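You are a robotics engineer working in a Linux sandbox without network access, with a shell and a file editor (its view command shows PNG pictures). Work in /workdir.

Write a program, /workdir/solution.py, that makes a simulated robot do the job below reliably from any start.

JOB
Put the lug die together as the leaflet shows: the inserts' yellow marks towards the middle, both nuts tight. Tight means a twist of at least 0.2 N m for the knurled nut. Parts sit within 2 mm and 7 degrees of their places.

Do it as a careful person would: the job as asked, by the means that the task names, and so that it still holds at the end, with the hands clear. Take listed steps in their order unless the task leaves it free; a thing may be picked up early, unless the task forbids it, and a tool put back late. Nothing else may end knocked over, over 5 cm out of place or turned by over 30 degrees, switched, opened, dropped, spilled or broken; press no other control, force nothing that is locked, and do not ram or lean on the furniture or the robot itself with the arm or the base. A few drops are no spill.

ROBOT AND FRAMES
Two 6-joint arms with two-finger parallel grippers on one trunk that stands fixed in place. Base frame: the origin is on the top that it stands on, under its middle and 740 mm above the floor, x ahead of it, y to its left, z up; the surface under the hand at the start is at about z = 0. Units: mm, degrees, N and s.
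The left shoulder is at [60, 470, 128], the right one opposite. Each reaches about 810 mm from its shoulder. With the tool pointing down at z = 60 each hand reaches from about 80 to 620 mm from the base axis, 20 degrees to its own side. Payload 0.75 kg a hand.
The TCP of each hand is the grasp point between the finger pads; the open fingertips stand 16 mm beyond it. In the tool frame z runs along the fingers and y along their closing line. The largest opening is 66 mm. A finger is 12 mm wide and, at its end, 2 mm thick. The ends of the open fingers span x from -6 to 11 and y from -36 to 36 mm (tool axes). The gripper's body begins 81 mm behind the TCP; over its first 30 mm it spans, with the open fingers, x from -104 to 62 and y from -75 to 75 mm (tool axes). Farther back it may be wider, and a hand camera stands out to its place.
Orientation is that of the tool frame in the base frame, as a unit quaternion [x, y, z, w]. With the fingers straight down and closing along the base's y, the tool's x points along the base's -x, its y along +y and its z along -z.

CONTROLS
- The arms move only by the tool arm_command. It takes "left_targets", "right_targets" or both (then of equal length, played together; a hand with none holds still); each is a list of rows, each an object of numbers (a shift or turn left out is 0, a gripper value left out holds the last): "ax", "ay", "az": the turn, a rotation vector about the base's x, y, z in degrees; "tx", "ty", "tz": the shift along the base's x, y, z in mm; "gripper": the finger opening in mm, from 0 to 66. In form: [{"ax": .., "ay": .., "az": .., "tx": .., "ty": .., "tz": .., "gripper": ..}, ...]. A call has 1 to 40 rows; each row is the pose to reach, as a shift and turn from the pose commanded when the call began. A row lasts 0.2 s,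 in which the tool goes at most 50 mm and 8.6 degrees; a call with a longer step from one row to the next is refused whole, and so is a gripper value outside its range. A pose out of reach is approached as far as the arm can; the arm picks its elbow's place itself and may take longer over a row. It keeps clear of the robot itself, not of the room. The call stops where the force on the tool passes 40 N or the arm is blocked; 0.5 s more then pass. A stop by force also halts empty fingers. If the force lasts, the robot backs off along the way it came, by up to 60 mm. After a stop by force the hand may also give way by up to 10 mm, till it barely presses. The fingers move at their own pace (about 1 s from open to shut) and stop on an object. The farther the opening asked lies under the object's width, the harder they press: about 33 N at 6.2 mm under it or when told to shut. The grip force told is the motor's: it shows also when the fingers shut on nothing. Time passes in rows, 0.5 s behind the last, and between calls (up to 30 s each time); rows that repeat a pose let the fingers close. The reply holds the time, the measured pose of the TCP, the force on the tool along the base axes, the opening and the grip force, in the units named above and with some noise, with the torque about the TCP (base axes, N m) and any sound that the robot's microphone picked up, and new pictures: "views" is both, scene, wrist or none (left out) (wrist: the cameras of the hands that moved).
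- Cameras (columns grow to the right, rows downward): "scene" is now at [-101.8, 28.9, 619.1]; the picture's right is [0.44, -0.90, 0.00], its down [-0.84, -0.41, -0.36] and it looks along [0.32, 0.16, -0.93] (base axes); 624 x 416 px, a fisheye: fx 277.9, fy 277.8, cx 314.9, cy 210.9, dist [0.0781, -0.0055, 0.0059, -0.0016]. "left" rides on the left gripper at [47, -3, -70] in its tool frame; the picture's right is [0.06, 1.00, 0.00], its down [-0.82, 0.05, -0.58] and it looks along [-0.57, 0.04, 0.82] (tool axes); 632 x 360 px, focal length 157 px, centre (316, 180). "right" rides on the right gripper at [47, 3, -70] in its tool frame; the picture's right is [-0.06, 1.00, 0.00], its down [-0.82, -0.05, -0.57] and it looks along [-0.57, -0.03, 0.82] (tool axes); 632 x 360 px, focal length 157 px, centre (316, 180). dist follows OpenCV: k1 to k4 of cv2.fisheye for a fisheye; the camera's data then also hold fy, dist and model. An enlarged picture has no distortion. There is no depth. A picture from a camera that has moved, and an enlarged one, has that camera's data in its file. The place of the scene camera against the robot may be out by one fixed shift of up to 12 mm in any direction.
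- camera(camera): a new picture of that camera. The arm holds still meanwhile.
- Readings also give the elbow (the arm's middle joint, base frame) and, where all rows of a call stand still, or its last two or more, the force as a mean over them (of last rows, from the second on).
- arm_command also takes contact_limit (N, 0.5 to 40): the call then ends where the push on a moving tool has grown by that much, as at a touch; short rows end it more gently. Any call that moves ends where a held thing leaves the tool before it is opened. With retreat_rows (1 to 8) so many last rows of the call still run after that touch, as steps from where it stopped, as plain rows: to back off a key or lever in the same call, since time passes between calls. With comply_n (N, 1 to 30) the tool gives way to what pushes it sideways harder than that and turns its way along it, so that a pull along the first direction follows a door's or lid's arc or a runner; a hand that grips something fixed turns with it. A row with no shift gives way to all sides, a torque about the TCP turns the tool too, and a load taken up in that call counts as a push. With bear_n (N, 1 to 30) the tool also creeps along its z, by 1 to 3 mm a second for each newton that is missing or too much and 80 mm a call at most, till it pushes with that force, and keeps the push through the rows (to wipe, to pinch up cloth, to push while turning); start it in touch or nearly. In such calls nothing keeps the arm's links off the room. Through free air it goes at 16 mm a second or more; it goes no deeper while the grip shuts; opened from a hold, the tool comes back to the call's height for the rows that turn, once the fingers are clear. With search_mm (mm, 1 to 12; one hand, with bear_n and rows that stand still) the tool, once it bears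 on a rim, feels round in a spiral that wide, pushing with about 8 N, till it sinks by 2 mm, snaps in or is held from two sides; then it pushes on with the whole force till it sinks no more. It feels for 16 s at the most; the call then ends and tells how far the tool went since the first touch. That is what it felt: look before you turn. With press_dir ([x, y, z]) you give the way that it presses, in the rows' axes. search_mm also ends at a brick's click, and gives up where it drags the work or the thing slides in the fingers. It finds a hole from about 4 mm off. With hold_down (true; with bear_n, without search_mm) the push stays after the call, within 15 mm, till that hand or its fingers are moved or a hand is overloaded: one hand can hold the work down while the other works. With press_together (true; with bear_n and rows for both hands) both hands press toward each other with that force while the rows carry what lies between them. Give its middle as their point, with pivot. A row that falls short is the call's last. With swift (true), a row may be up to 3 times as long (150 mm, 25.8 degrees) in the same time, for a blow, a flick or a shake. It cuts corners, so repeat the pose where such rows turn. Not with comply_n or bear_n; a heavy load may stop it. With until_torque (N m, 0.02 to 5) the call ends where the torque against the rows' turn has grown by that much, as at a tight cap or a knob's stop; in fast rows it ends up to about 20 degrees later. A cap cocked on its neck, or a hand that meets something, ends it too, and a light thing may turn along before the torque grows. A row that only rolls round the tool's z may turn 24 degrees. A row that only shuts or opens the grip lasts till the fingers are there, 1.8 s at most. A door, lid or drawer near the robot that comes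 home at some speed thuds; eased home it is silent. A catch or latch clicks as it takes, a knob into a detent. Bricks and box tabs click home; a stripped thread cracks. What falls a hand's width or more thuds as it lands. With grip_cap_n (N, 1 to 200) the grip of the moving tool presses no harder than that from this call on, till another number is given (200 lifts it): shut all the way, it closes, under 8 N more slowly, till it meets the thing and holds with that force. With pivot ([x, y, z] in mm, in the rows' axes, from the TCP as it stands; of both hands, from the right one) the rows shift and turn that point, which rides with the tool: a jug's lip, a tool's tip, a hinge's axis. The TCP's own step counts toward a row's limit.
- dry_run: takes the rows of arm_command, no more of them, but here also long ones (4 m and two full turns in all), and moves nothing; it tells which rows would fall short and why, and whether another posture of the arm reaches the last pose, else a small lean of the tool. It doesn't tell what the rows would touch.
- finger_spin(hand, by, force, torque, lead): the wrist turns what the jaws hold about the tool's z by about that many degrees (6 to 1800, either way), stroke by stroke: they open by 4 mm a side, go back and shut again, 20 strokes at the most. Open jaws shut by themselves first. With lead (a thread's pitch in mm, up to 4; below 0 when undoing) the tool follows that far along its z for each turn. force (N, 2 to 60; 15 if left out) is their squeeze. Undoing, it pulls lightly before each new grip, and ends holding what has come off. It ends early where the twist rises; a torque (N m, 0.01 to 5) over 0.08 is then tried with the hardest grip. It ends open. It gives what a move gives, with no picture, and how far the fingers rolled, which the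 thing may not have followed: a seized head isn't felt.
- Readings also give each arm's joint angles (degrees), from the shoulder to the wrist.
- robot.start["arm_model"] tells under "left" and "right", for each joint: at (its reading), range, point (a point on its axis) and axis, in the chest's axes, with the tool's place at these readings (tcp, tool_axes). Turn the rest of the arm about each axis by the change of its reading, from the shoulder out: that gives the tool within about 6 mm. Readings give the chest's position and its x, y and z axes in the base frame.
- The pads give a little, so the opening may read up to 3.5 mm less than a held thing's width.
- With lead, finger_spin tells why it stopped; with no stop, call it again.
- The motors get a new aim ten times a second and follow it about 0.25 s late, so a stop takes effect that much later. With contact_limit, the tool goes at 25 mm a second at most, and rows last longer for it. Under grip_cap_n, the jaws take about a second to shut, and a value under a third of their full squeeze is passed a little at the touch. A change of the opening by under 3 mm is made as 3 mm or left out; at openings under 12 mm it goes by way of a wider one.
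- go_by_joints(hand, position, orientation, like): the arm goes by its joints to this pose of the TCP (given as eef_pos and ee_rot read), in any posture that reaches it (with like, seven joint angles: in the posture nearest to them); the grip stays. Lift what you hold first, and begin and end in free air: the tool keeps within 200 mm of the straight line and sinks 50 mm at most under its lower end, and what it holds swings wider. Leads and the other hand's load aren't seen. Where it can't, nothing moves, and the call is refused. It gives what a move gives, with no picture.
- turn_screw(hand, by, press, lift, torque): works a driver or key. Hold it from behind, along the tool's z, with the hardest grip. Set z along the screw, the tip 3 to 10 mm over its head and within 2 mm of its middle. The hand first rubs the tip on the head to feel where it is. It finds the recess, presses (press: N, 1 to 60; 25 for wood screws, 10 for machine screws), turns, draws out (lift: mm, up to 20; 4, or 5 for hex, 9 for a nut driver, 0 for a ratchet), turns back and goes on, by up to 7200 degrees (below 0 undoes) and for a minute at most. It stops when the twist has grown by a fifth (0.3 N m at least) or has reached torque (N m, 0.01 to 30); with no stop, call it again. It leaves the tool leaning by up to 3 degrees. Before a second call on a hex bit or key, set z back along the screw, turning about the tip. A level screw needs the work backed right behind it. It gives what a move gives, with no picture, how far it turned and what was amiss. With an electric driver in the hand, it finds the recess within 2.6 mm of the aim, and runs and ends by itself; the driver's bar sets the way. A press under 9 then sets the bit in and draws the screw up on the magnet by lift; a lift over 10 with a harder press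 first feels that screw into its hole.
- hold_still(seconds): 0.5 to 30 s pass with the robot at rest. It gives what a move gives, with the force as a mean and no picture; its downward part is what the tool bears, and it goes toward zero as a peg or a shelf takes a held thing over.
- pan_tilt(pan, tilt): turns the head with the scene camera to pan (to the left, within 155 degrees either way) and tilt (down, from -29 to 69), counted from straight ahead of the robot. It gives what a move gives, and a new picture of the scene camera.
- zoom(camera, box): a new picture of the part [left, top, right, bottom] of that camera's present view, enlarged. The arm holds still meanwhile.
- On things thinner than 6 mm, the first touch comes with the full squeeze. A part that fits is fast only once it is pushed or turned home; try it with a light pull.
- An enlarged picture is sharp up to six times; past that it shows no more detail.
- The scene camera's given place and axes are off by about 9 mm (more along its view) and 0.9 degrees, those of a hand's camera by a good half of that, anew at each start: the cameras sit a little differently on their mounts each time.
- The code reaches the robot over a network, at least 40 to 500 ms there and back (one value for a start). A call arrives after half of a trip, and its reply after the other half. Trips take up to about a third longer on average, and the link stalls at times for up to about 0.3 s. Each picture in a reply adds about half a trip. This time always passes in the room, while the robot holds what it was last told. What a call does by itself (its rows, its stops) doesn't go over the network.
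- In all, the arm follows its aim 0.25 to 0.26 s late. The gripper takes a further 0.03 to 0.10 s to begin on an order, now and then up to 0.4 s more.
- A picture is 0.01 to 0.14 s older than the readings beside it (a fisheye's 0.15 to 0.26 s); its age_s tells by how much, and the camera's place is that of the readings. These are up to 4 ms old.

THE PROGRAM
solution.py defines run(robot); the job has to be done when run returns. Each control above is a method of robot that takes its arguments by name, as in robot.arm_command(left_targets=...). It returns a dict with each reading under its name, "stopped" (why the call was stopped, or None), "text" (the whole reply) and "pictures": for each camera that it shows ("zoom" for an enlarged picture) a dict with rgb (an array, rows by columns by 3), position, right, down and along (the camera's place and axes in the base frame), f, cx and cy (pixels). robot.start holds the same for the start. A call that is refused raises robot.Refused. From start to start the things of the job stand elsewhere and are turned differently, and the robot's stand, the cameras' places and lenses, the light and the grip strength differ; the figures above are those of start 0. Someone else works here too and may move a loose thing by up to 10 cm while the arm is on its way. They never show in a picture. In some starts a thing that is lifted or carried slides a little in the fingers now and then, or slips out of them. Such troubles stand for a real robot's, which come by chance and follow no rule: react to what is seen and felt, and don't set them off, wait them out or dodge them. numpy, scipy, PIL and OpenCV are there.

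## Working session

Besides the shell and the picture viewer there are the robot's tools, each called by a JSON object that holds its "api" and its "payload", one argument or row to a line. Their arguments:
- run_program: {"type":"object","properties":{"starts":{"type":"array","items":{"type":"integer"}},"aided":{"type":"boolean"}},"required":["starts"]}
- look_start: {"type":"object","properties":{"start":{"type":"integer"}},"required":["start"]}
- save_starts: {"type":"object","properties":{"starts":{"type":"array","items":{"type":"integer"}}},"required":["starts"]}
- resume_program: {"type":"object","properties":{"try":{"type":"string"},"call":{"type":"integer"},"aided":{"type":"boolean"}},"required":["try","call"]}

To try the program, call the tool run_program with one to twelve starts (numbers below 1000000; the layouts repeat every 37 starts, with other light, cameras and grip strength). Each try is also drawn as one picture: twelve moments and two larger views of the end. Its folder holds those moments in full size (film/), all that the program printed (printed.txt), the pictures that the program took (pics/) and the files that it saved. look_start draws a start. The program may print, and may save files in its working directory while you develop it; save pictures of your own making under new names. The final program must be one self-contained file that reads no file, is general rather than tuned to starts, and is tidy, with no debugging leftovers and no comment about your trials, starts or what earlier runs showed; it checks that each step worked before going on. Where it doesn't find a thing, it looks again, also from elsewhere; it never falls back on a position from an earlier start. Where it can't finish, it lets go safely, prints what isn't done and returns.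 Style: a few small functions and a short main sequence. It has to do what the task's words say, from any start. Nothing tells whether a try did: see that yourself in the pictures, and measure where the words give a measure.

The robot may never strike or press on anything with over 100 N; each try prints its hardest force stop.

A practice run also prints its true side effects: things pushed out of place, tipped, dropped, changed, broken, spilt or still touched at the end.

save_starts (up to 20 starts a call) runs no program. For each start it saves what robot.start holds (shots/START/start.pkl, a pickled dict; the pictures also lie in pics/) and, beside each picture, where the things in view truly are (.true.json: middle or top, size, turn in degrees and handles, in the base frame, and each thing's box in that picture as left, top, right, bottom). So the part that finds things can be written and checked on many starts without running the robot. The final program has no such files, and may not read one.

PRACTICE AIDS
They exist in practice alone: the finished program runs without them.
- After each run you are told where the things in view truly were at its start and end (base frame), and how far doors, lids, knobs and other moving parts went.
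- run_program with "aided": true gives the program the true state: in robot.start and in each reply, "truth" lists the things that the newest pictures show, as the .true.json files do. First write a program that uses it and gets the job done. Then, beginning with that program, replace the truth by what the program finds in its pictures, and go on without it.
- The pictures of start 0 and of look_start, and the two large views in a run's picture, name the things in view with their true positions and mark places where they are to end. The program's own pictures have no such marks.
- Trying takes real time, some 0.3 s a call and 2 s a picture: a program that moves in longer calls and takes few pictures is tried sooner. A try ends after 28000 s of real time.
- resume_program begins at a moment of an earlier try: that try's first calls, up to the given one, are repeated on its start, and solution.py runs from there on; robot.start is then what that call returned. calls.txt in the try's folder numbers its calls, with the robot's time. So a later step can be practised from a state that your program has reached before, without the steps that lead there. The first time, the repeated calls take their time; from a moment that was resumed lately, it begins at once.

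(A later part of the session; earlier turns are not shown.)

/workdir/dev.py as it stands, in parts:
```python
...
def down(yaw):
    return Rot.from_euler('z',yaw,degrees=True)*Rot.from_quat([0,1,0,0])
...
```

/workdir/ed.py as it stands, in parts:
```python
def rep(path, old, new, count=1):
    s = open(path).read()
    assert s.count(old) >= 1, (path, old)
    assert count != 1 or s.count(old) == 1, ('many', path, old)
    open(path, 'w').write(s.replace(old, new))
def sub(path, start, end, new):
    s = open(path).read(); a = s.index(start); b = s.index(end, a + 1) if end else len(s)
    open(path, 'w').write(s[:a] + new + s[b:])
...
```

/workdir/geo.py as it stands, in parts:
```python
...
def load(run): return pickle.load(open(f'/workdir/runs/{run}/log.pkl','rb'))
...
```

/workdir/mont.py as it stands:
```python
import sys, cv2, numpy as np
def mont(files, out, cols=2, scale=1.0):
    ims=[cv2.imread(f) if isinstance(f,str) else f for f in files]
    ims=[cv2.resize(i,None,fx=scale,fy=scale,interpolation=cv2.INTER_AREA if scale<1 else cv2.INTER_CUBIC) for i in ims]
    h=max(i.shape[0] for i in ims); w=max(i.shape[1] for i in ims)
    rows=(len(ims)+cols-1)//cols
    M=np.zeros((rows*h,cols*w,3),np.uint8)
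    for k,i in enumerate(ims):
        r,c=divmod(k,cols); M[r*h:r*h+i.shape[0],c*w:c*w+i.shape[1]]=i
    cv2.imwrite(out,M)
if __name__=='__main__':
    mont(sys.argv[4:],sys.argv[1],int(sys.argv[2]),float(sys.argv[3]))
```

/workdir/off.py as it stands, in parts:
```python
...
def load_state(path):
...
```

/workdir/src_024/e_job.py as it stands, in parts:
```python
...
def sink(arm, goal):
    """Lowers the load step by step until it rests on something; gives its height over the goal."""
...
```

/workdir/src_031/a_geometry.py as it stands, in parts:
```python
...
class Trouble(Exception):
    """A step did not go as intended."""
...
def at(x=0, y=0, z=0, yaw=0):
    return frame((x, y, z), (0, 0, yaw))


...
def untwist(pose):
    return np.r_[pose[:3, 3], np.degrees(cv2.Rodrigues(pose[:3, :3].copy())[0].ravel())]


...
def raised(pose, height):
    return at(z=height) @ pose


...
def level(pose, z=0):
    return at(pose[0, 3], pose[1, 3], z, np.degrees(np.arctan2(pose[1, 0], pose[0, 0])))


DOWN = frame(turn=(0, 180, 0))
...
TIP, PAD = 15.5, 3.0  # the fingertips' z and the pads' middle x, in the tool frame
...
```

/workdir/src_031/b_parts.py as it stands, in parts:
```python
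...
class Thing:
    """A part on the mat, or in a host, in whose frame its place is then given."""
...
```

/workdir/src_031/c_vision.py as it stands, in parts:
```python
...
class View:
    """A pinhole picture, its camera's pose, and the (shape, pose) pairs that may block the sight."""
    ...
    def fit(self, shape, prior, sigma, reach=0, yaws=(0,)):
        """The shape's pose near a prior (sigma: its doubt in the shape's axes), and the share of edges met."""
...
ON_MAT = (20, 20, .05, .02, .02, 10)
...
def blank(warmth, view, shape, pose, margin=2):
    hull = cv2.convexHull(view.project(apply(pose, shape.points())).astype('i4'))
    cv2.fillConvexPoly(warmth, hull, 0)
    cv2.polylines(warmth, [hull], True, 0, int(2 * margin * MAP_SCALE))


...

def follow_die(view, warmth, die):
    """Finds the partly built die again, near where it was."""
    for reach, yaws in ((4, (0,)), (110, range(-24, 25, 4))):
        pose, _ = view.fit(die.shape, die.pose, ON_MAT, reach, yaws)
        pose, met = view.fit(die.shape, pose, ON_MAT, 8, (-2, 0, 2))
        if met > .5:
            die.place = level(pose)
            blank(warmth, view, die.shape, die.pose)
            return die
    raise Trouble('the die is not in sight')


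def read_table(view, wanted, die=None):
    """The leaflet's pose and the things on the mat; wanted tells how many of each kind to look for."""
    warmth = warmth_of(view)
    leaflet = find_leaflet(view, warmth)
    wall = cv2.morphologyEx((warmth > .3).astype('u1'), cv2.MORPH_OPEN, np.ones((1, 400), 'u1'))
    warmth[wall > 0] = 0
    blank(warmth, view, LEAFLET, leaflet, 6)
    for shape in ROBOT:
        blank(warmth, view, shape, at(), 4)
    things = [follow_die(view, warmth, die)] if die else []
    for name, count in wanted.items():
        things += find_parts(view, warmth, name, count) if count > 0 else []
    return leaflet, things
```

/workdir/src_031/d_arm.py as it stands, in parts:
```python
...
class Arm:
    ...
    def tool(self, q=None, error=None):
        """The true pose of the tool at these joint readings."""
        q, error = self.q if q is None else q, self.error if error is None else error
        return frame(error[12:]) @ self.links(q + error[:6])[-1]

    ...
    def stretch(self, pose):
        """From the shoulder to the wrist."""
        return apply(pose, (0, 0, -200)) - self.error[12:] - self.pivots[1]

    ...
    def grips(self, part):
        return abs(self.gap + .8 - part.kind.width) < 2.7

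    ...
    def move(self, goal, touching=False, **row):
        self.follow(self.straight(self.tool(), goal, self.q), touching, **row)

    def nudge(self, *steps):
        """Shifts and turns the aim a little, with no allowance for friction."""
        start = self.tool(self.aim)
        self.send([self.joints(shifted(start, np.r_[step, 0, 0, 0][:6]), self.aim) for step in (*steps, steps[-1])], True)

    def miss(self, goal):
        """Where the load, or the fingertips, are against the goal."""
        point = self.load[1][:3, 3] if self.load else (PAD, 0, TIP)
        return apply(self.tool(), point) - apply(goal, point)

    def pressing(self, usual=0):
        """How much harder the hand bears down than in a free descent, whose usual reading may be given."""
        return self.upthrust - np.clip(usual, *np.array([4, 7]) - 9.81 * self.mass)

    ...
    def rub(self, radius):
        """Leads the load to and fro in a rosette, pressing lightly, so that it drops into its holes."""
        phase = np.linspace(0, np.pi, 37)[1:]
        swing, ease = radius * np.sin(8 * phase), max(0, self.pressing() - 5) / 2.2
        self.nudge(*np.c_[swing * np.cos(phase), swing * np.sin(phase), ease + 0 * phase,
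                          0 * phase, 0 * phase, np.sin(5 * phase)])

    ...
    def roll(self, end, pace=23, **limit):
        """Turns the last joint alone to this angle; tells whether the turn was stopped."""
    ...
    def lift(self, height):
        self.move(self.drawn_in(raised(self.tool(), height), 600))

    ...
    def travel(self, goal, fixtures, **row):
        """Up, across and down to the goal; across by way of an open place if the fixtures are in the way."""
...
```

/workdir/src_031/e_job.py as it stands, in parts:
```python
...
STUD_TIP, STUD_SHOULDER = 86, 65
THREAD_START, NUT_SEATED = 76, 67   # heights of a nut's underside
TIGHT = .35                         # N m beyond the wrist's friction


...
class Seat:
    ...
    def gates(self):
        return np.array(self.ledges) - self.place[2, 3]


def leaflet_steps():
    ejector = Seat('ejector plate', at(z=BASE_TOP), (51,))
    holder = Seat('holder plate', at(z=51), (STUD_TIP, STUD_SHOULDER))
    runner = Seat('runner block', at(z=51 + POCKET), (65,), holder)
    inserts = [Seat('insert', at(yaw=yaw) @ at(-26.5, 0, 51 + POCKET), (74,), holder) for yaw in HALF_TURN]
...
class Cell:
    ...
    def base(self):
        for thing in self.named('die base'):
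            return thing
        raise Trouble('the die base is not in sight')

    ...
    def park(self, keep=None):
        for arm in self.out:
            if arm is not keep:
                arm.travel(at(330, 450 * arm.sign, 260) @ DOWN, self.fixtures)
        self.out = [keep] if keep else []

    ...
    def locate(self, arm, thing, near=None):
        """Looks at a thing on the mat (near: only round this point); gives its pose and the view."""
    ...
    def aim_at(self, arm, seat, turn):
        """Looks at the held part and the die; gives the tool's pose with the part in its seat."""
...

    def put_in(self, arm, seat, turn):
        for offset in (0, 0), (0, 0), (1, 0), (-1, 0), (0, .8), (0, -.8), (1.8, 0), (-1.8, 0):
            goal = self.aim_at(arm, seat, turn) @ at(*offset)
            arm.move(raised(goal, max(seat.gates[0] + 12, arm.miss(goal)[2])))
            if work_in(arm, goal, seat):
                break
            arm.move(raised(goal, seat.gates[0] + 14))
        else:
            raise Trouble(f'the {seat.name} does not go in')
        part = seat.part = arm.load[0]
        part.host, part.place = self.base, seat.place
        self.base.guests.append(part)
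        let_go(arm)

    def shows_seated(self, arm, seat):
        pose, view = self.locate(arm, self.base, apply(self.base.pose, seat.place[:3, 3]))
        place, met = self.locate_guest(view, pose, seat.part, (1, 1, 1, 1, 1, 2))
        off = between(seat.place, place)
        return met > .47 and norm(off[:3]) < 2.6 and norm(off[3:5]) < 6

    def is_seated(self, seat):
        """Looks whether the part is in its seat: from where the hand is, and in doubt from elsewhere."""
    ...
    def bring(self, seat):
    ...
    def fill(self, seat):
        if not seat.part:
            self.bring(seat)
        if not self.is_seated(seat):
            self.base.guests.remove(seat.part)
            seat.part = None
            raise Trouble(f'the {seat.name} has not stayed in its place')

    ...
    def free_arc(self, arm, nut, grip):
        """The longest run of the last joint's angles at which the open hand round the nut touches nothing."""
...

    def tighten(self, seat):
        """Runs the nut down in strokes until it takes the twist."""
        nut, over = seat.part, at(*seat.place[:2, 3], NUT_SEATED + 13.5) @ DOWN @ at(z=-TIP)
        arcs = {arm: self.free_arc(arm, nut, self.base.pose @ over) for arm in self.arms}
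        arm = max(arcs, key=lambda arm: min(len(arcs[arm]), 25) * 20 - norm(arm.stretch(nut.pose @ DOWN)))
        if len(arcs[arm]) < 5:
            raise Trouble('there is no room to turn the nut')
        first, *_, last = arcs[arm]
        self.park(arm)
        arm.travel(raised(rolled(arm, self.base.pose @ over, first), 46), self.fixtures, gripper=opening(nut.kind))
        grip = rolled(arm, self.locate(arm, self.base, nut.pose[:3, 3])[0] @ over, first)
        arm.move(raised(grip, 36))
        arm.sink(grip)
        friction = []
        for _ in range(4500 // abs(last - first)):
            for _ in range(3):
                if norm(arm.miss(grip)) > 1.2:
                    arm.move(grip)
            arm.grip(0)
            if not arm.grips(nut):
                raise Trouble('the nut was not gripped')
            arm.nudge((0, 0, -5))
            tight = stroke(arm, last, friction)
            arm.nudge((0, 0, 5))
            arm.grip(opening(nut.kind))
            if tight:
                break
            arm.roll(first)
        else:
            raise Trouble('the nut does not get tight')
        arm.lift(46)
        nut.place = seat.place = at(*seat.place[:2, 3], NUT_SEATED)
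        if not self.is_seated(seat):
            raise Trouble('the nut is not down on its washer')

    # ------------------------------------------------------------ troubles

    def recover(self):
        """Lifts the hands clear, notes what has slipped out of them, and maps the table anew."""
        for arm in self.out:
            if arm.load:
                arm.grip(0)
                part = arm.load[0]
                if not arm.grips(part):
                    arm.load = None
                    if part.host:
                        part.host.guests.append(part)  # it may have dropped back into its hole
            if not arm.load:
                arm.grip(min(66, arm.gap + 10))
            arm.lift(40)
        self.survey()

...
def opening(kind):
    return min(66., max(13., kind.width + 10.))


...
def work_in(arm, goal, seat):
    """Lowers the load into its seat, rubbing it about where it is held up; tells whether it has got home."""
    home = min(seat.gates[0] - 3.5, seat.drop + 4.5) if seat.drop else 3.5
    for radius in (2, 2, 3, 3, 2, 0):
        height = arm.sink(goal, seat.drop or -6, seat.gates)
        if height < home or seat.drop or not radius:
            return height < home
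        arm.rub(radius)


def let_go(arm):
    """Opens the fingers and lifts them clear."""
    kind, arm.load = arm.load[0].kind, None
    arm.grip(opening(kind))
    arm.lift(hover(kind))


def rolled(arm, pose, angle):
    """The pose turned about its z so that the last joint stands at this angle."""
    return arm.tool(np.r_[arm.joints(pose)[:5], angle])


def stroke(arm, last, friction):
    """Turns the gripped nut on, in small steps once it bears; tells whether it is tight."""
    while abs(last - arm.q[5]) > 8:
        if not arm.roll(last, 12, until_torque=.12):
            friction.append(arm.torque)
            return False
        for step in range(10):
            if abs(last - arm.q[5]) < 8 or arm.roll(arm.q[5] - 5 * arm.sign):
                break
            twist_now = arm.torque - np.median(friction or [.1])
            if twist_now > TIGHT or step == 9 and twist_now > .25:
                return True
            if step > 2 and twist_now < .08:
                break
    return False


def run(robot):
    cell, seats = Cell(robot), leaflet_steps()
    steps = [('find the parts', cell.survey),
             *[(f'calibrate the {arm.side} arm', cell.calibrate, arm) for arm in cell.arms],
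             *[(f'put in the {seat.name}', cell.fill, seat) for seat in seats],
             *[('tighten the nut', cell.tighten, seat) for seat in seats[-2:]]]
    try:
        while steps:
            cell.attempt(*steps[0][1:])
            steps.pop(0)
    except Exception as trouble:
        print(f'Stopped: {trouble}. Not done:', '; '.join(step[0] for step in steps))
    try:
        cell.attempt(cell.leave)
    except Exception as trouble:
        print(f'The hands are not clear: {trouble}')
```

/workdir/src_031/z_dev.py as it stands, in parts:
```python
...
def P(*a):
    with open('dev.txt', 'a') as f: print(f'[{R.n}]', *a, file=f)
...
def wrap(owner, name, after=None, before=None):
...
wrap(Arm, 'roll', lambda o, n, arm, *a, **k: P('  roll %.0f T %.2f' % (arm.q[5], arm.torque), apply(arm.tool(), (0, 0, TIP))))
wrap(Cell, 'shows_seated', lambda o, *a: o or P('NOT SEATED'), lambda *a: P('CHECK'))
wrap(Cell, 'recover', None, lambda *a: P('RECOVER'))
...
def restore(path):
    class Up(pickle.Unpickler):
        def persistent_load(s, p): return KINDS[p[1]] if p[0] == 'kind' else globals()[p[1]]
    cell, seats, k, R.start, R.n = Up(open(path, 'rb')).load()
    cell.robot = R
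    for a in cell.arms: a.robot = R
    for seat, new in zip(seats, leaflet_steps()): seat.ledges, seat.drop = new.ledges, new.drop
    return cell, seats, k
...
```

```bash
cd /workdir && for f in runs/0{2[4-9],3}*/dev.txt; do grep -n -B4 -E "left the tool|slipped" $f | grep -v -E "fit |TROUBLE.*left the tool" | tail -n 12 | awk -v f=$f '{print f": "$0}' | cut -c6-150; done | grep -E "left the tool|slipped|grip|PUT|hold|heave|sink" | head -70; grep -h SLID runs/031*/dev.txt runs/032*/dev.txt | cut -c1-120 | head -40
```

```text
024_start19/dev.txt: 29-[154]   grip 0 -> 55.8
024_start19/dev.txt: 30:[155]   !! arm_command stopped in row 5 (left hand): the held thing left the tool; the commanded pose is now the measured
024_start8/dev.txt: 59-[231]   grip 0 -> 49.7
024_start8/dev.txt: 60-[232] PUT ejector plate [ 0.  0. 17.] turn 180
024_start8/dev.txt: 61:[233]   !! arm_command stopped in row 6 (left hand): the held thing left the tool; the commanded pose is now the measured 
024_start8/dev.txt: 206-[537]   sink 34.14 in 3 [ 1.1   1.53 34.14  0.84 -0.02  0.01] F [0.1, 1.8, 7.9]
024_start8/dev.txt: 208-[540]   sink 10.70 in 2 [ 0.21  0.1  10.7   0.32  0.05  0.02] F [0.9, -1.9, 9.1]
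024_start8/dev.txt: 210:[542]   !! arm_command stopped in row 5 (right hand): the held thing left the tool; the commanded pose is now the measure
028_start2/dev.txt: 148-[509]   sink 0.20 in 7 [-0.45 -0.24  0.2   0.61 -0.37 -0.11] F [0.3, -1.5, 3.5] gate 
028_start2/dev.txt: 149-[510]   grip 0 -> 53.8
028_start2/dev.txt: 150-[511] PUT holder plate [ 0.  0. 51.] turn 0
028_start2/dev.txt: 151:[512]   !! arm_command stopped in row 4 (right hand): the held thing left the tool; the commanded pose is now the measure
028_start8/dev.txt: 40-[244]   sink -0.17 in 7 [-0.66  0.66 -0.17 -0.28 -0.32  0.25] F [-0.6, 1.2, 3.1] gate 
028_start8/dev.txt: 41-[245]   grip 0 -> 49.7
028_start8/dev.txt: 42:[246]   !! arm_command stopped in row 6 (left hand): the held thing left the tool; the commanded pose is now the measured 
031_start38/dev.txt: 485:[1511]   !! arm_command stopped in row 2 (left hand): the held thing left the tool; the commanded pose is now the measur
031_start38/dev.txt: 509:[1563]   !! arm_command stopped in row 2 (left hand): the held thing left the tool; the commanded pose is now the measur
031_start43/dev.txt: 50-[308]   sink -0.68 in 8 [-0.63  0.6  -0.68 -0.3  -0.31 -0.22] F [-2.7, 1.2, 2.1] gate 
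031_start43/dev.txt: 51-[309]   grip 0 -> 49.8
031_start43/dev.txt: 52:[310]   !! arm_command stopped in row 6 (left hand): the held thing left the tool; the commanded pose is now the measured
031_start44/dev.txt: 444:[1301]   !! arm_command stopped in row 2 (right hand): the held thing left the tool; the commanded pose is now the measu
031_start44/dev.txt: 465:[1359]   !! arm_command stopped in row 6 (right hand): the held thing left the tool; the commanded pose is now the measu
031_start45/dev.txt: 393:[1214]   !! arm_command stopped in row 2 (left hand): the held thing left the tool; the commanded pose is now the measur
031_start45/dev.txt: 413:[1263]   !! arm_command stopped in row 6 (left hand): the held thing left the tool; the commanded pose is now the measur
031_start47/dev.txt: 149-[560]   sink 10.80 in 1 [ 0.59  0.38 10.8   0.81 -0.44 -0.08] F [4.4, 4.2, 15.7] gate 
031_start47/dev.txt: 151-[562]   sink 10.78 in 1 [ 0.48  0.31 10.78  0.57 -0.21  0.04] F [3.6, 2.9, 15.4] gate 
031_start47/dev.txt: 152:[563]   !! arm_command stopped in row 6 (right hand): the held thing left the tool; the commanded pose is now the measur
032_start45/dev.txt: 53-[485]   sink 15.32 in 23 [ 0.43  0.15 15.32  0.89 -0.16  0.12] F [-0.1, 0.4, 11.2] gate 0.7@1.0 0.6@0.7 0.4@0.6 0.3@0.4 0
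032_start45/dev.txt: 54-[494]   sink 3.07 in 8 [ 0.43 -0.17  3.07  0.64 -0.06 -0.21] F [-0.1, -5.0, -1.0] gate 
032_start45/dev.txt: 55-[494] TRIAL holder plate B  15 r4(13,-4N) 3
032_start45/dev.txt: 56:[495]   !! arm_command stopped in row 7 (right hand): the held thing left the tool; the commanded pose is now the measure
032_start46/dev.txt: 49-[404]   sink 15.04 in 18 [ 0.43  0.1  15.04  0.81 -0.46 -0.2 ] F [2.6, 1.1, 5.4] gate 0.0@0.8 0.3@-0.4 0.2@-1.3
032_start46/dev.txt: 50-[406]   sink 11.92 in 1 [ 0.31  0.49 11.92  0.72 -0.39 -0.18] F [2.9, 2.1, 10.9] gate 
032_start46/dev.txt: 51-[411]   sink 4.42 in 4 [ 0.53  0.24  4.42  0.74 -0.54 -0.18] F [3.4, 1.5, 1.0] gate 
032_start46/dev.txt: 52-[411] TRIAL holder plate A  15 r4(12,2N) 12 r6(7,-5N) 4
032_start46/dev.txt: 53:[412]   !! arm_command stopped in row 6 (right hand): the held thing left the tool; the commanded pose is now the measure
032_start49/dev.txt: 54-[428]   sink 10.80 in 27 [ 0.01 -0.24 10.8   0.18 -0.42 -0.1 ] F [-2.9, -7.0, 10.7] gate 0.2@2.1 0.9@1.9 0.4@0.3 0.5@-0.0
032_start49/dev.txt: 55-[430]   sink 10.60 in 1 [ 0.01  0.12 10.6   0.1   0.08  0.16] F [-3.0, -4.3, 12.5] gate 
032_start49/dev.txt: 56-[434]   sink 4.42 in 3 [ 0.32  0.4   4.42 -0.3   0.21 -0.03] F [-0.1, 0.7, -2.6] gate 
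032_start49/dev.txt: 57-[434] TRIAL holder plate B  11 r4(11,3N) 11 r6(5,-6N) 4
032_start49/dev.txt: 58:[436]   !! arm_command stopped in row 3 (right hand): the held thing left the tool; the commanded pose is now the measure
[298]   hold 47 met 0.34 best 0.99 SLID [-0.97 -0.11 -0.44 -0.02 10.12  0.21] gap 49.5
[362]   hold 162 met 0.57 best 0.74 SLID [ 2.29 -0.11  2.06 -0.03 -5.87 -0.  ] gap 2.6
[565]   hold 192 met 0.57 best 0.70 SLID [ 2.39 -0.05  1.94  0.07 -6.1   0.  ] gap 2.9
[597]   hold 195 met 0.57 best 0.70 SLID [-1.69 -0.06  1.46 -0.07  3.3  -0.  ] gap 2.9
[750]   hold 217 met 0.23 best 0.88 SLID [ 0.31 -0.07 -6.04 -0.05 -0.   -0.05] gap 53.8
[119]   hold 109 met 0.28 best 0.87 SLID [-0.29  0.12 -4.96 -0.15  1.84  0.64] gap 56.0
[759]   hold 185 met 0.33 best 0.84 SLID [  3.35   0.09   1.88  -0.06 -17.75  -0.03] gap 41.0
[340]   hold 143 met 0.62 best 0.72 SLID [0.49 0.07 4.31 0.05 0.74 0.  ] gap 2.6
[479]   hold 164 met 0.54 best 0.70 SLID [-0.39  0.02 -2.41 -0.14  1.82 -0.  ] gap 2.6
[251]   hold 67 met 0.61 best 0.88 SLID [ 0.13  0.32 -4.95  0.08 -0.15 -0.04] gap 56.0
[749]   hold 123 met 0.56 best 0.96 SLID [ 0.85 -0.01 -3.76 -0.01 -3.04  0.11] gap 40.8
[860]   hold 154 met 0.75 best 0.87 SLID [-0.91  0.19  1.55  0.06 -0.06  0.  ] gap 3.3
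[918]   hold 166 met 0.66 best 0.89 SLID [ 0.92  0.12  1.85 -0.08 -4.13  0.  ] gap 3.3
[233]   hold 110 met 0.36 best 0.96 SLID [ 0.07  0.06 -5.68  0.02  0.53 -0.07] gap 49.7
[298]   hold 100 met 0.81 best 0.89 SLID [ 1.7  -0.    1.37 -0.1  -1.2  -0.13] gap 55.9
```

```bash
cd /workdir && cat off.py | head -50; ls runs/031_start47/map* runs/032_start45/map*; cat > fd.py <<'EOF'
from tr import *
cell,seats,k=load_state('runs/031_start47/state09.pkl')[:3]
def getmap(run,n):
    f,c,p=pickle.load(open(f'runs/{run}/map{n}.pkl','rb')); rgb=cv2.imread(f'runs/{run}/map{n}.png')[...,::-1].copy()
    return View(dict(rgb=rgb,f=f,cx=c[0]+.5,cy=c[1]+.5),cell.head_error@p)
n=sorted(glob.glob('runs/031_start47/map*.pkl'))[1][-8:-4]
view=getmap('031_start47',n); die=cell.base
def test(tag):
    for reach,yaws in ((4,(0,)),(110,range(-24,25,4))):
        pose,_=view.fit(die.shape,die.pose,ON_MAT,reach,yaws); pose,met=view.fit(die.shape,pose,ON_MAT,8,(-2,0,2))
        print(tag,reach,round(met,2),untwist(inv(die.pose)@pose)[[0,1,5]].round(1))
test('without')
h=Thing('holder plate',seats[9].place,die); die.guests.append(h); test('with')
h.place=raised(seats[9].place,14); test('with, 14 off')
h.place=seats[9].place; p0=die.place
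for d in (30,60): die.place=p0@at(d*.5,d,0,10); test(f'moved {d}')
EOF
python3 fd.py
```

```text
import sys,time,pickle,glob,os
for f in sorted(glob.glob('/workdir/src/[a-e]_*.py')): exec(open(f).read())
from mont import mont
np.set_printoptions(precision=2,suppress=True,linewidth=200)
def mk(d):
    s=Shape(); s.__dict__.update(d); return s
def getfit(f):
    n,ff,c,pose,bl,sh,prior,sigma,reach,yaws,out,met=pickle.load(open(f,'rb'))
    v=View(dict(rgb=cv2.imread(os.path.dirname(f)+f'/{n:04d}.png')[...,::-1].copy(),f=ff,cx=c[0]+.5,cy=c[1]+.5),pose,[(mk(b),p) for b,p in bl])
    return v,mk(sh),prior,sigma,reach,yaws,out,met,n
def draw(view, items, scale=1):
    im = cv2.resize(view.rgb[..., ::-1].copy(),None,fx=scale,fy=scale,interpolation=cv2.INTER_CUBIC)
    for k, (shape, T) in enumerate(items):
        for p in view.visible(shape, T)[1]: cv2.circle(im, tuple(np.round(((p+.5)*scale-.5) * 8).astype(int).tolist()), 4, [(255, 0, 255), (0, 255, 0)][k%2], -1, cv2.LINE_AA, 3)
    return im
class FakeRobot:
    def __init__(s,start): s.start=start
def start_of(run):
    return pickle.load(open(f'/workdir/shots/{int(run.split("start")[1])}/start.pkl','rb'))
def load_state(path):
    class Up(pickle.Unpickler):
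        def persistent_load(s, p): return KINDS[p[1]] if p[0] == 'kind' else globals()[p[1]]
    cell, seats, k, start, n = Up(open(path, 'rb')).load(); cell.robot = FakeRobot(start)
    if 'fixtures' in cell.__dict__:
        f=cell.__dict__.pop('fixtures'); a=sum(len(s.points()) for s in ROBOT[1:])+len(POLE.points())+4*30; b=len(LEAFLET.points()); w=len(WALL.points())
        cell.standing=[s.points() for s in ROBOT]+[f[-2*w-b:-2*w],f[-2*w:-w],f[-w:]]
    for a in cell.arms: a.robot = cell.robot
    return cell, seats, k, n
def trace(run, a, b, side, point=(PAD,0,TIP)):
    cell=load_state(sorted(glob.glob(f'runs/{run}/state*.pkl'))[-1])[0]; arm=cell.arms[side=='right']; T0=None
    for n,name,k,o in pickle.load(open(f'runs/{run}/log.pkl','rb')):
        if a<=n<=b and side+'_eef_pos' in o:
            arm.read(o); T=arm.tool(); T0=T if T0 is None else T0
            rows=k.get(side+'_targets',[{}]); last=np.array([rows[-1].get(x,0) for x in ('tx','ty','tz')])
            print(n,'%.1f'%o['time_s'],len(rows),last,'p',apply(T,point),'rot',between(T0,T)[3:],'F',o[side+'_wrist_force'],o[side+'_finger_gap'])
runs/031_start47/map0019.pkl
runs/031_start47/map0019.png
runs/031_start47/map0582.pkl
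runs/031_start47/map0582.png
runs/031_start47/map0595.pkl
runs/031_start47/map0595.png
runs/031_start47/map0608.pkl
runs/031_start47/map0608.png
runs/031_start47/map0621.pkl
runs/031_start47/map0621.png
runs/031_start47/map0634.pkl
runs/031_start47/map0634.png
runs/031_start47/map0647.pkl
runs/031_start47/map0647.png
runs/031_start47/map0660.pkl
runs/031_start47/map0660.png
runs/031_start47/map0673.pkl
runs/031_start47/map0673.png
runs/031_start47/map0686.pkl
runs/031_start47/map0686.png
runs/031_start47/map0699.pkl
runs/031_start47/map0699.png
runs/031_start47/map0712.pkl
runs/031_start47/map0712.png
runs/031_start47/map0725.pkl
runs/031_start47/map0725.png
runs/032_start45/map0019.pkl
runs/032_start45/map0019.png
runs/032_start45/map0514.pkl
runs/032_start45/map0514.png
runs/032_start45/map0527.pkl
runs/032_start45/map0527.png
runs/032_start45/map0540.pkl
runs/032_start45/map0540.png
runs/032_start45/map0553.pkl
runs/032_start45/map0553.png
runs/032_start45/map0566.pkl
runs/032_start45/map0566.png
runs/032_start45/map0579.pkl
runs/032_start45/map0579.png
runs/032_start45/map0592.pkl
runs/032_start45/map0592.png
runs/032_start45/map0605.pkl
runs/032_start45/map0605.png
runs/032_start45/map0618.pkl
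runs/032_start45/map0618.png
runs/032_start45/map0631.pkl
runs/032_start45/map0631.png
runs/032_start45/map0644.pkl
runs/032_start45/map0644.png
runs/032_start45/map0657.pkl
runs/032_start45/map0657.png
without 4 0.38 [-2.7  1.7  0.5]
without 110 0.15 [ 15.9 -10.5  -1.8]
with 4 0.74 [-2.7  0.9  0.5]
with 110 0.74 [-2.7  0.9  0.5]
with, 14 off 4 0.5 [-2.7  1.6  0.6]
with, 14 off 110 0.44 [-2.7  9.6  1. ]
moved 30 4 0.15 [-4.2  1.1  1.4]
moved 30 110 0.74 [-22.5 -25.6  -9.5]
moved 60 4 0.12 [-4.  -8.2 -2.4]
moved 60 110 0.74 [-42.5 -52.5  -9.5]
```

```bash
cd /workdir && grep -B12 -A12 "nut was not gripped" runs/031_start39/dev.txt | cut -c1-200; grep -h -A8 "PUT nut" runs/031*/dev.txt | grep sink | cut -c1-40 | awk '{printf $3" "}'
```

```text
[1027]   hold 229 met 0.93 best 0.93  [-0.15 -0.23  0.08  0.06 -0.06 -0.  ] gap 26.0
[1028]   fit 230 locate met 0.56 n 471 f 564 [0.65 0.92 0.36 0.21 0.03 0.35]
[1042]   sink -1.16 in 13 [ 0.07 -0.25 -1.16  0.75 -0.22 -0.02] F [-1.8, -1.6, 14.3] gate 0.6@1.0 0.4@0.3 0.5@-0.6 0.5@-1.2
[1043]   grip 37.0 -> 36.8
[1044] CHECK
[1045]   fit 231 locate met 0.56 n 482 f 475 [-0.61 -0.71 -0.79  0.01  0.17  0.69]
[1045]   fit 232 locate_guest met 0.91 n 103 f 475 [-0.81 -0.   -0.12  0.18 -0.02 -0.  ]
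[1045] ===== STEP 19 nut real 2583 robot 2538 sim 1702.4
[1045] PICK right nut [ 306.74 -351.6    30.  ] lean 0 q [ 27.  -2. 135.  -0.  45.  -3.] st 285
[1049]   fit 233 locate met 0.92 n 101 f 942 [ 0.67  1.98  0.52 -0.02  0.   -0.  ]
[1058]   sink -0.65 in 8 [-0.68 -0.33 -0.65  0.19 -0.6  -0.11] F [0.2, 0.9, 3.8] gate 
[1059]   grip 0 -> 0.0
[1059] TROUBLE fill Trouble the nut was not gripped 
[1059] RECOVER
[1060]   grip 10.0 -> 10.0
[1077] SURVEY 4 [('die', 229, -41, 90), ('pin', 222, -238, -100), ('was', 322, -216, 85), ('nut', 278, -399, 0)]
[1077] PICK right nut [ 278.39 -398.59   15.  ] lean 0 q [ 19. -10. 143.  -0.  44.   5.] st 243
[1081]   fit 234 locate met 0.88 n 102 f 942 [ 1.04  1.76  0.69 -0.02  0.01 -0.  ]
[1089]   sink -0.50 in 7 [-0.4  -0.76 -0.5  -0.02 -0.41 -0.27] F [-0.2, 1.0, 5.0] gate 
[1090]   grip 0 -> 26.5
[1091] PUT nut [-63.   0.  76.] turn -30
[1095]   hold 235 met 0.91 best 0.91  [-0.05 -0.29 -0.04 -0.    0.17 -0.  ] gap 26.0
[1096]   fit 236 locate met 0.77 n 403 f 514 [-0.2  -0.47  0.37 -0.28 -0.18 -0.17]
[1114]   sink -0.39 in 17 [ 0.39  1.1  -0.39  0.76 -0.46  0.13] F [2.4, 3.8, 14.6] gate 0.4@2.1 1.1@0.4 1.3@0.1 1.4@-0.0 1.4@-0.0 1.3@-0.0 0.7@-0.2 0.7@-0.6 0.8@-1.5 0.8@-1.8
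[1115]   grip 37.0 -> 36.8
-1.96 -0.45 -1.17 -0.15 -1.16 -0.39 -0.93 -1.28 -2.00 -1.44 -0.66 -1.44 -1.25 -1.86 -0.63 -1.27 -2.19 -0.58 -1.41 -0.56 -0.67 -1.46 
```

```bash
cd /workdir && cat > /tmp/e1.py <<'EOF'
from ed import *
rep(E, '''THREAD_START, NUT_SEATED = 76, 67   # heights of a nut's underside
TIGHT = .35                         # N m beyond the wrist's friction
''', '''THREAD_START, NUT_SEATED = 75, 67   # heights of a nut's underside
PITCH, TIGHT = 1.25, .2             # mm a turn; N m beyond the wrist's friction
''')
rep(E, '''        return np.array(self.ledges) - self.place[2, 3]
''', '''        return np.array(self.ledges) - self.place[2, 3]

    @property
    def rubs(self):
        """How widely it may be rubbed about where it catches: freely on the studs, little among loose parts."""
        return () if self.drop else (2, 3, 3) if self.guide else (4, 6, 8) * 3
''')
rep(E, '''    for radius in (2, 2, 3, 3, 2, 0):
        height = arm.sink(goal, seat.drop or -6, seat.gates)
        if height < home or seat.drop or not radius:''', '''    for radius in (*seat.rubs, 0):
        height = arm.sink(goal, seat.drop or -6, seat.gates)
        if height < home or not radius:''')
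rep(D, "max(0, self.pressing() - 5) / 2.2", "max(0, self.pressing()) / 2.2")
sub(E, '    def put_in(self', '    def shows_seated', '''    def put_in(self, arm, seat, turn):
        part = seat.part = arm.load[0]
        for offset in (0, 0), (0, 0), (1, 0), (-1, 0), (0, .8), (0, -.8), (1.8, 0), (-1.8, 0):
            goal = self.aim_at(arm, seat, turn) @ at(*offset)
            arm.move(raised(goal, max(seat.gates[0] + 12, arm.miss(goal)[2])))
            part.host, part.place = self.base, seat.place
            if work_in(arm, goal, seat):
                self.base.guests.append(part)
                return let_go(arm)
            arm.move(raised(goal, seat.gates[0] + 14))
        raise Trouble(f'the {seat.name} does not go in')

''')
rep(E, '''        if not seat.part:
            self.bring(seat)
        if not self.is_seated(seat):
            self.base.guests.remove(seat.part)
            seat.part = None
''', '''        if seat.part not in self.base.guests:
            self.bring(seat)
        if not self.is_seated(seat):
            self.base.guests.remove(seat.part)
''')
rep(E, "# it may have dropped back into its hole", "# it may have dropped into the holes that it was over")
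sub(E, '    def tighten(self', '    # ------------------------------------------------------------ troubles', '''    def tighten(self, seat):
        """Takes the arm that has most room to the nut, runs it down, and looks that it is down."""
        nut, over = seat.part, at(*seat.place[:2, 3], NUT_SEATED + 13.5) @ DOWN @ at(z=-TIP)
        arcs = {arm: self.free_arc(arm, nut, self.base.pose @ over) for arm in self.arms}
        arm = max(arcs, key=lambda arm: min(len(arcs[arm]), 25) * 20 - norm(arm.stretch(nut.pose @ DOWN)))
        if len(arcs[arm]) < 5:
            raise Trouble('there is no room to turn the nut')
        first, *_, last = arcs[arm]
        self.park(arm)
        arm.travel(raised(rolled(arm, self.base.pose @ over, first), 46), self.fixtures, gripper=opening(nut.kind))
        grip = rolled(arm, self.locate(arm, self.base, nut.pose[:3, 3])[0] @ over, first)
        arm.move(raised(grip, 36))
        run_down(arm, nut, grip, first, last)
        arm.lift(46)
        nut.place = seat.place = level(seat.place, NUT_SEATED)
        if not self.is_seated(seat):
            raise Trouble('the nut is not down on its washer')

''')
sub(E, 'def stroke(arm', 'def run(robot)', '''def centre(arm, goal, within):
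    for _ in range(3):
        if norm(arm.miss(goal)) > within:
            arm.move(goal)


def wring(arm):
    """Turns the gripped nut on in a few short steps, ending before the pads roll off it; gives the top torque."""
    start, torques = arm.tool()[:2, 3], []
    while len(torques) < 4 and norm(arm.tool()[:2, 3] - start) < 1.8:
        arm.roll(arm.q[5] - 4 * arm.sign)
        torques.append(arm.torque)
    return max(torques)


def run_down(arm, nut, seated_grip, first, last):
    """Strokes from the wrist angle first to last, until the nut has taken the twist in two grips running."""
    friction, twists, bears = [.05], [0], False
    arm.sink(raised(seated_grip, nut.place[2, 3] - NUT_SEATED))
    for _ in range(3500 // abs(last - first) + 8):
        grip = raised(seated_grip, nut.place[2, 3] - NUT_SEATED)
        centre(arm, grip, 1.2)
        arm.grip(0)
        if not arm.grips(nut):
            raise Trouble('the nut was not gripped')
        arm.nudge((0, 0, -4))
        if bears:
            twists.append(wring(arm) - np.median(friction))
            bears = twists[-1] > TIGHT / 2
        else:
            bears = arm.roll(last, 9, until_torque=.12)
            friction += [] if bears else [arm.torque]
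            nut.place = level(nut.place, max(NUT_SEATED, nut.place[2, 3] - PITCH * abs(arm.q[5] - first) / 360))
        arm.nudge((0, 0, 4))
        arm.grip(opening(nut.kind))
        if min(twists[-2:]) > TIGHT:
            return
        centre(arm, rolled(arm, grip, arm.q[5]), 3.5)
        arm.roll(first)
    raise Trouble('the nut does not get tight')


''')
sub(C, 'def follow_die', 'def read_table', '''def follow_die(view, warmth, die):
    """Finds the partly built die again, near where it was."""
    fits = []
    for reach, yaws in ((4, (0,)), (110, range(-24, 25, 4))):
        pose, _ = view.fit(die.shape, die.pose, ON_MAT, reach, yaws)
        fits.append(view.fit(die.shape, pose, ON_MAT, 8, (-2, 0, 2)))
    pose, met = max(fits, key=lambda fit: fit[1])
    if met < .33:
        raise Trouble('the die is not in sight')
    die.place = level(pose)
    blank(warmth, view, die.shape, die.pose)
    return die


''')
rep(Z, "wrap(Cell, 'shows_seated'", "wrap(None, 'wring', lambda o, n, arm: P('  WRING %.2f in %d' % (o, n)))\nwrap(Cell, 'shows_seated'")
rep(Z, "seat.ledges, seat.drop = new.ledges, new.drop", "seat.ledges, seat.drop = new.ledges, new.drop")
EOF
python3 /tmp/e1.py; ./mk.sh 99; grep -n "seat.part\b" src/e_job.py; grep -n "^class Thing" -A3 src/b_parts.py
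```

```text
1480 solution.py
281:        part = seat.part = arm.load[0]
294:        place, met = self.locate_guest(view, pose, seat.part, (1, 1, 1, 1, 1, 2))
353:        if seat.part not in self.base.guests:
356:            self.base.guests.remove(seat.part)
372:        nut, over = seat.part, at(*seat.place[:2, 3], NUT_SEATED + 13.5) @ DOWN @ at(z=-TIP)
81:class Thing:
82-    """A part on the mat, or in a host, in whose frame its place is then given."""
83-
84-    def __init__(self, name, place, host=None):
```

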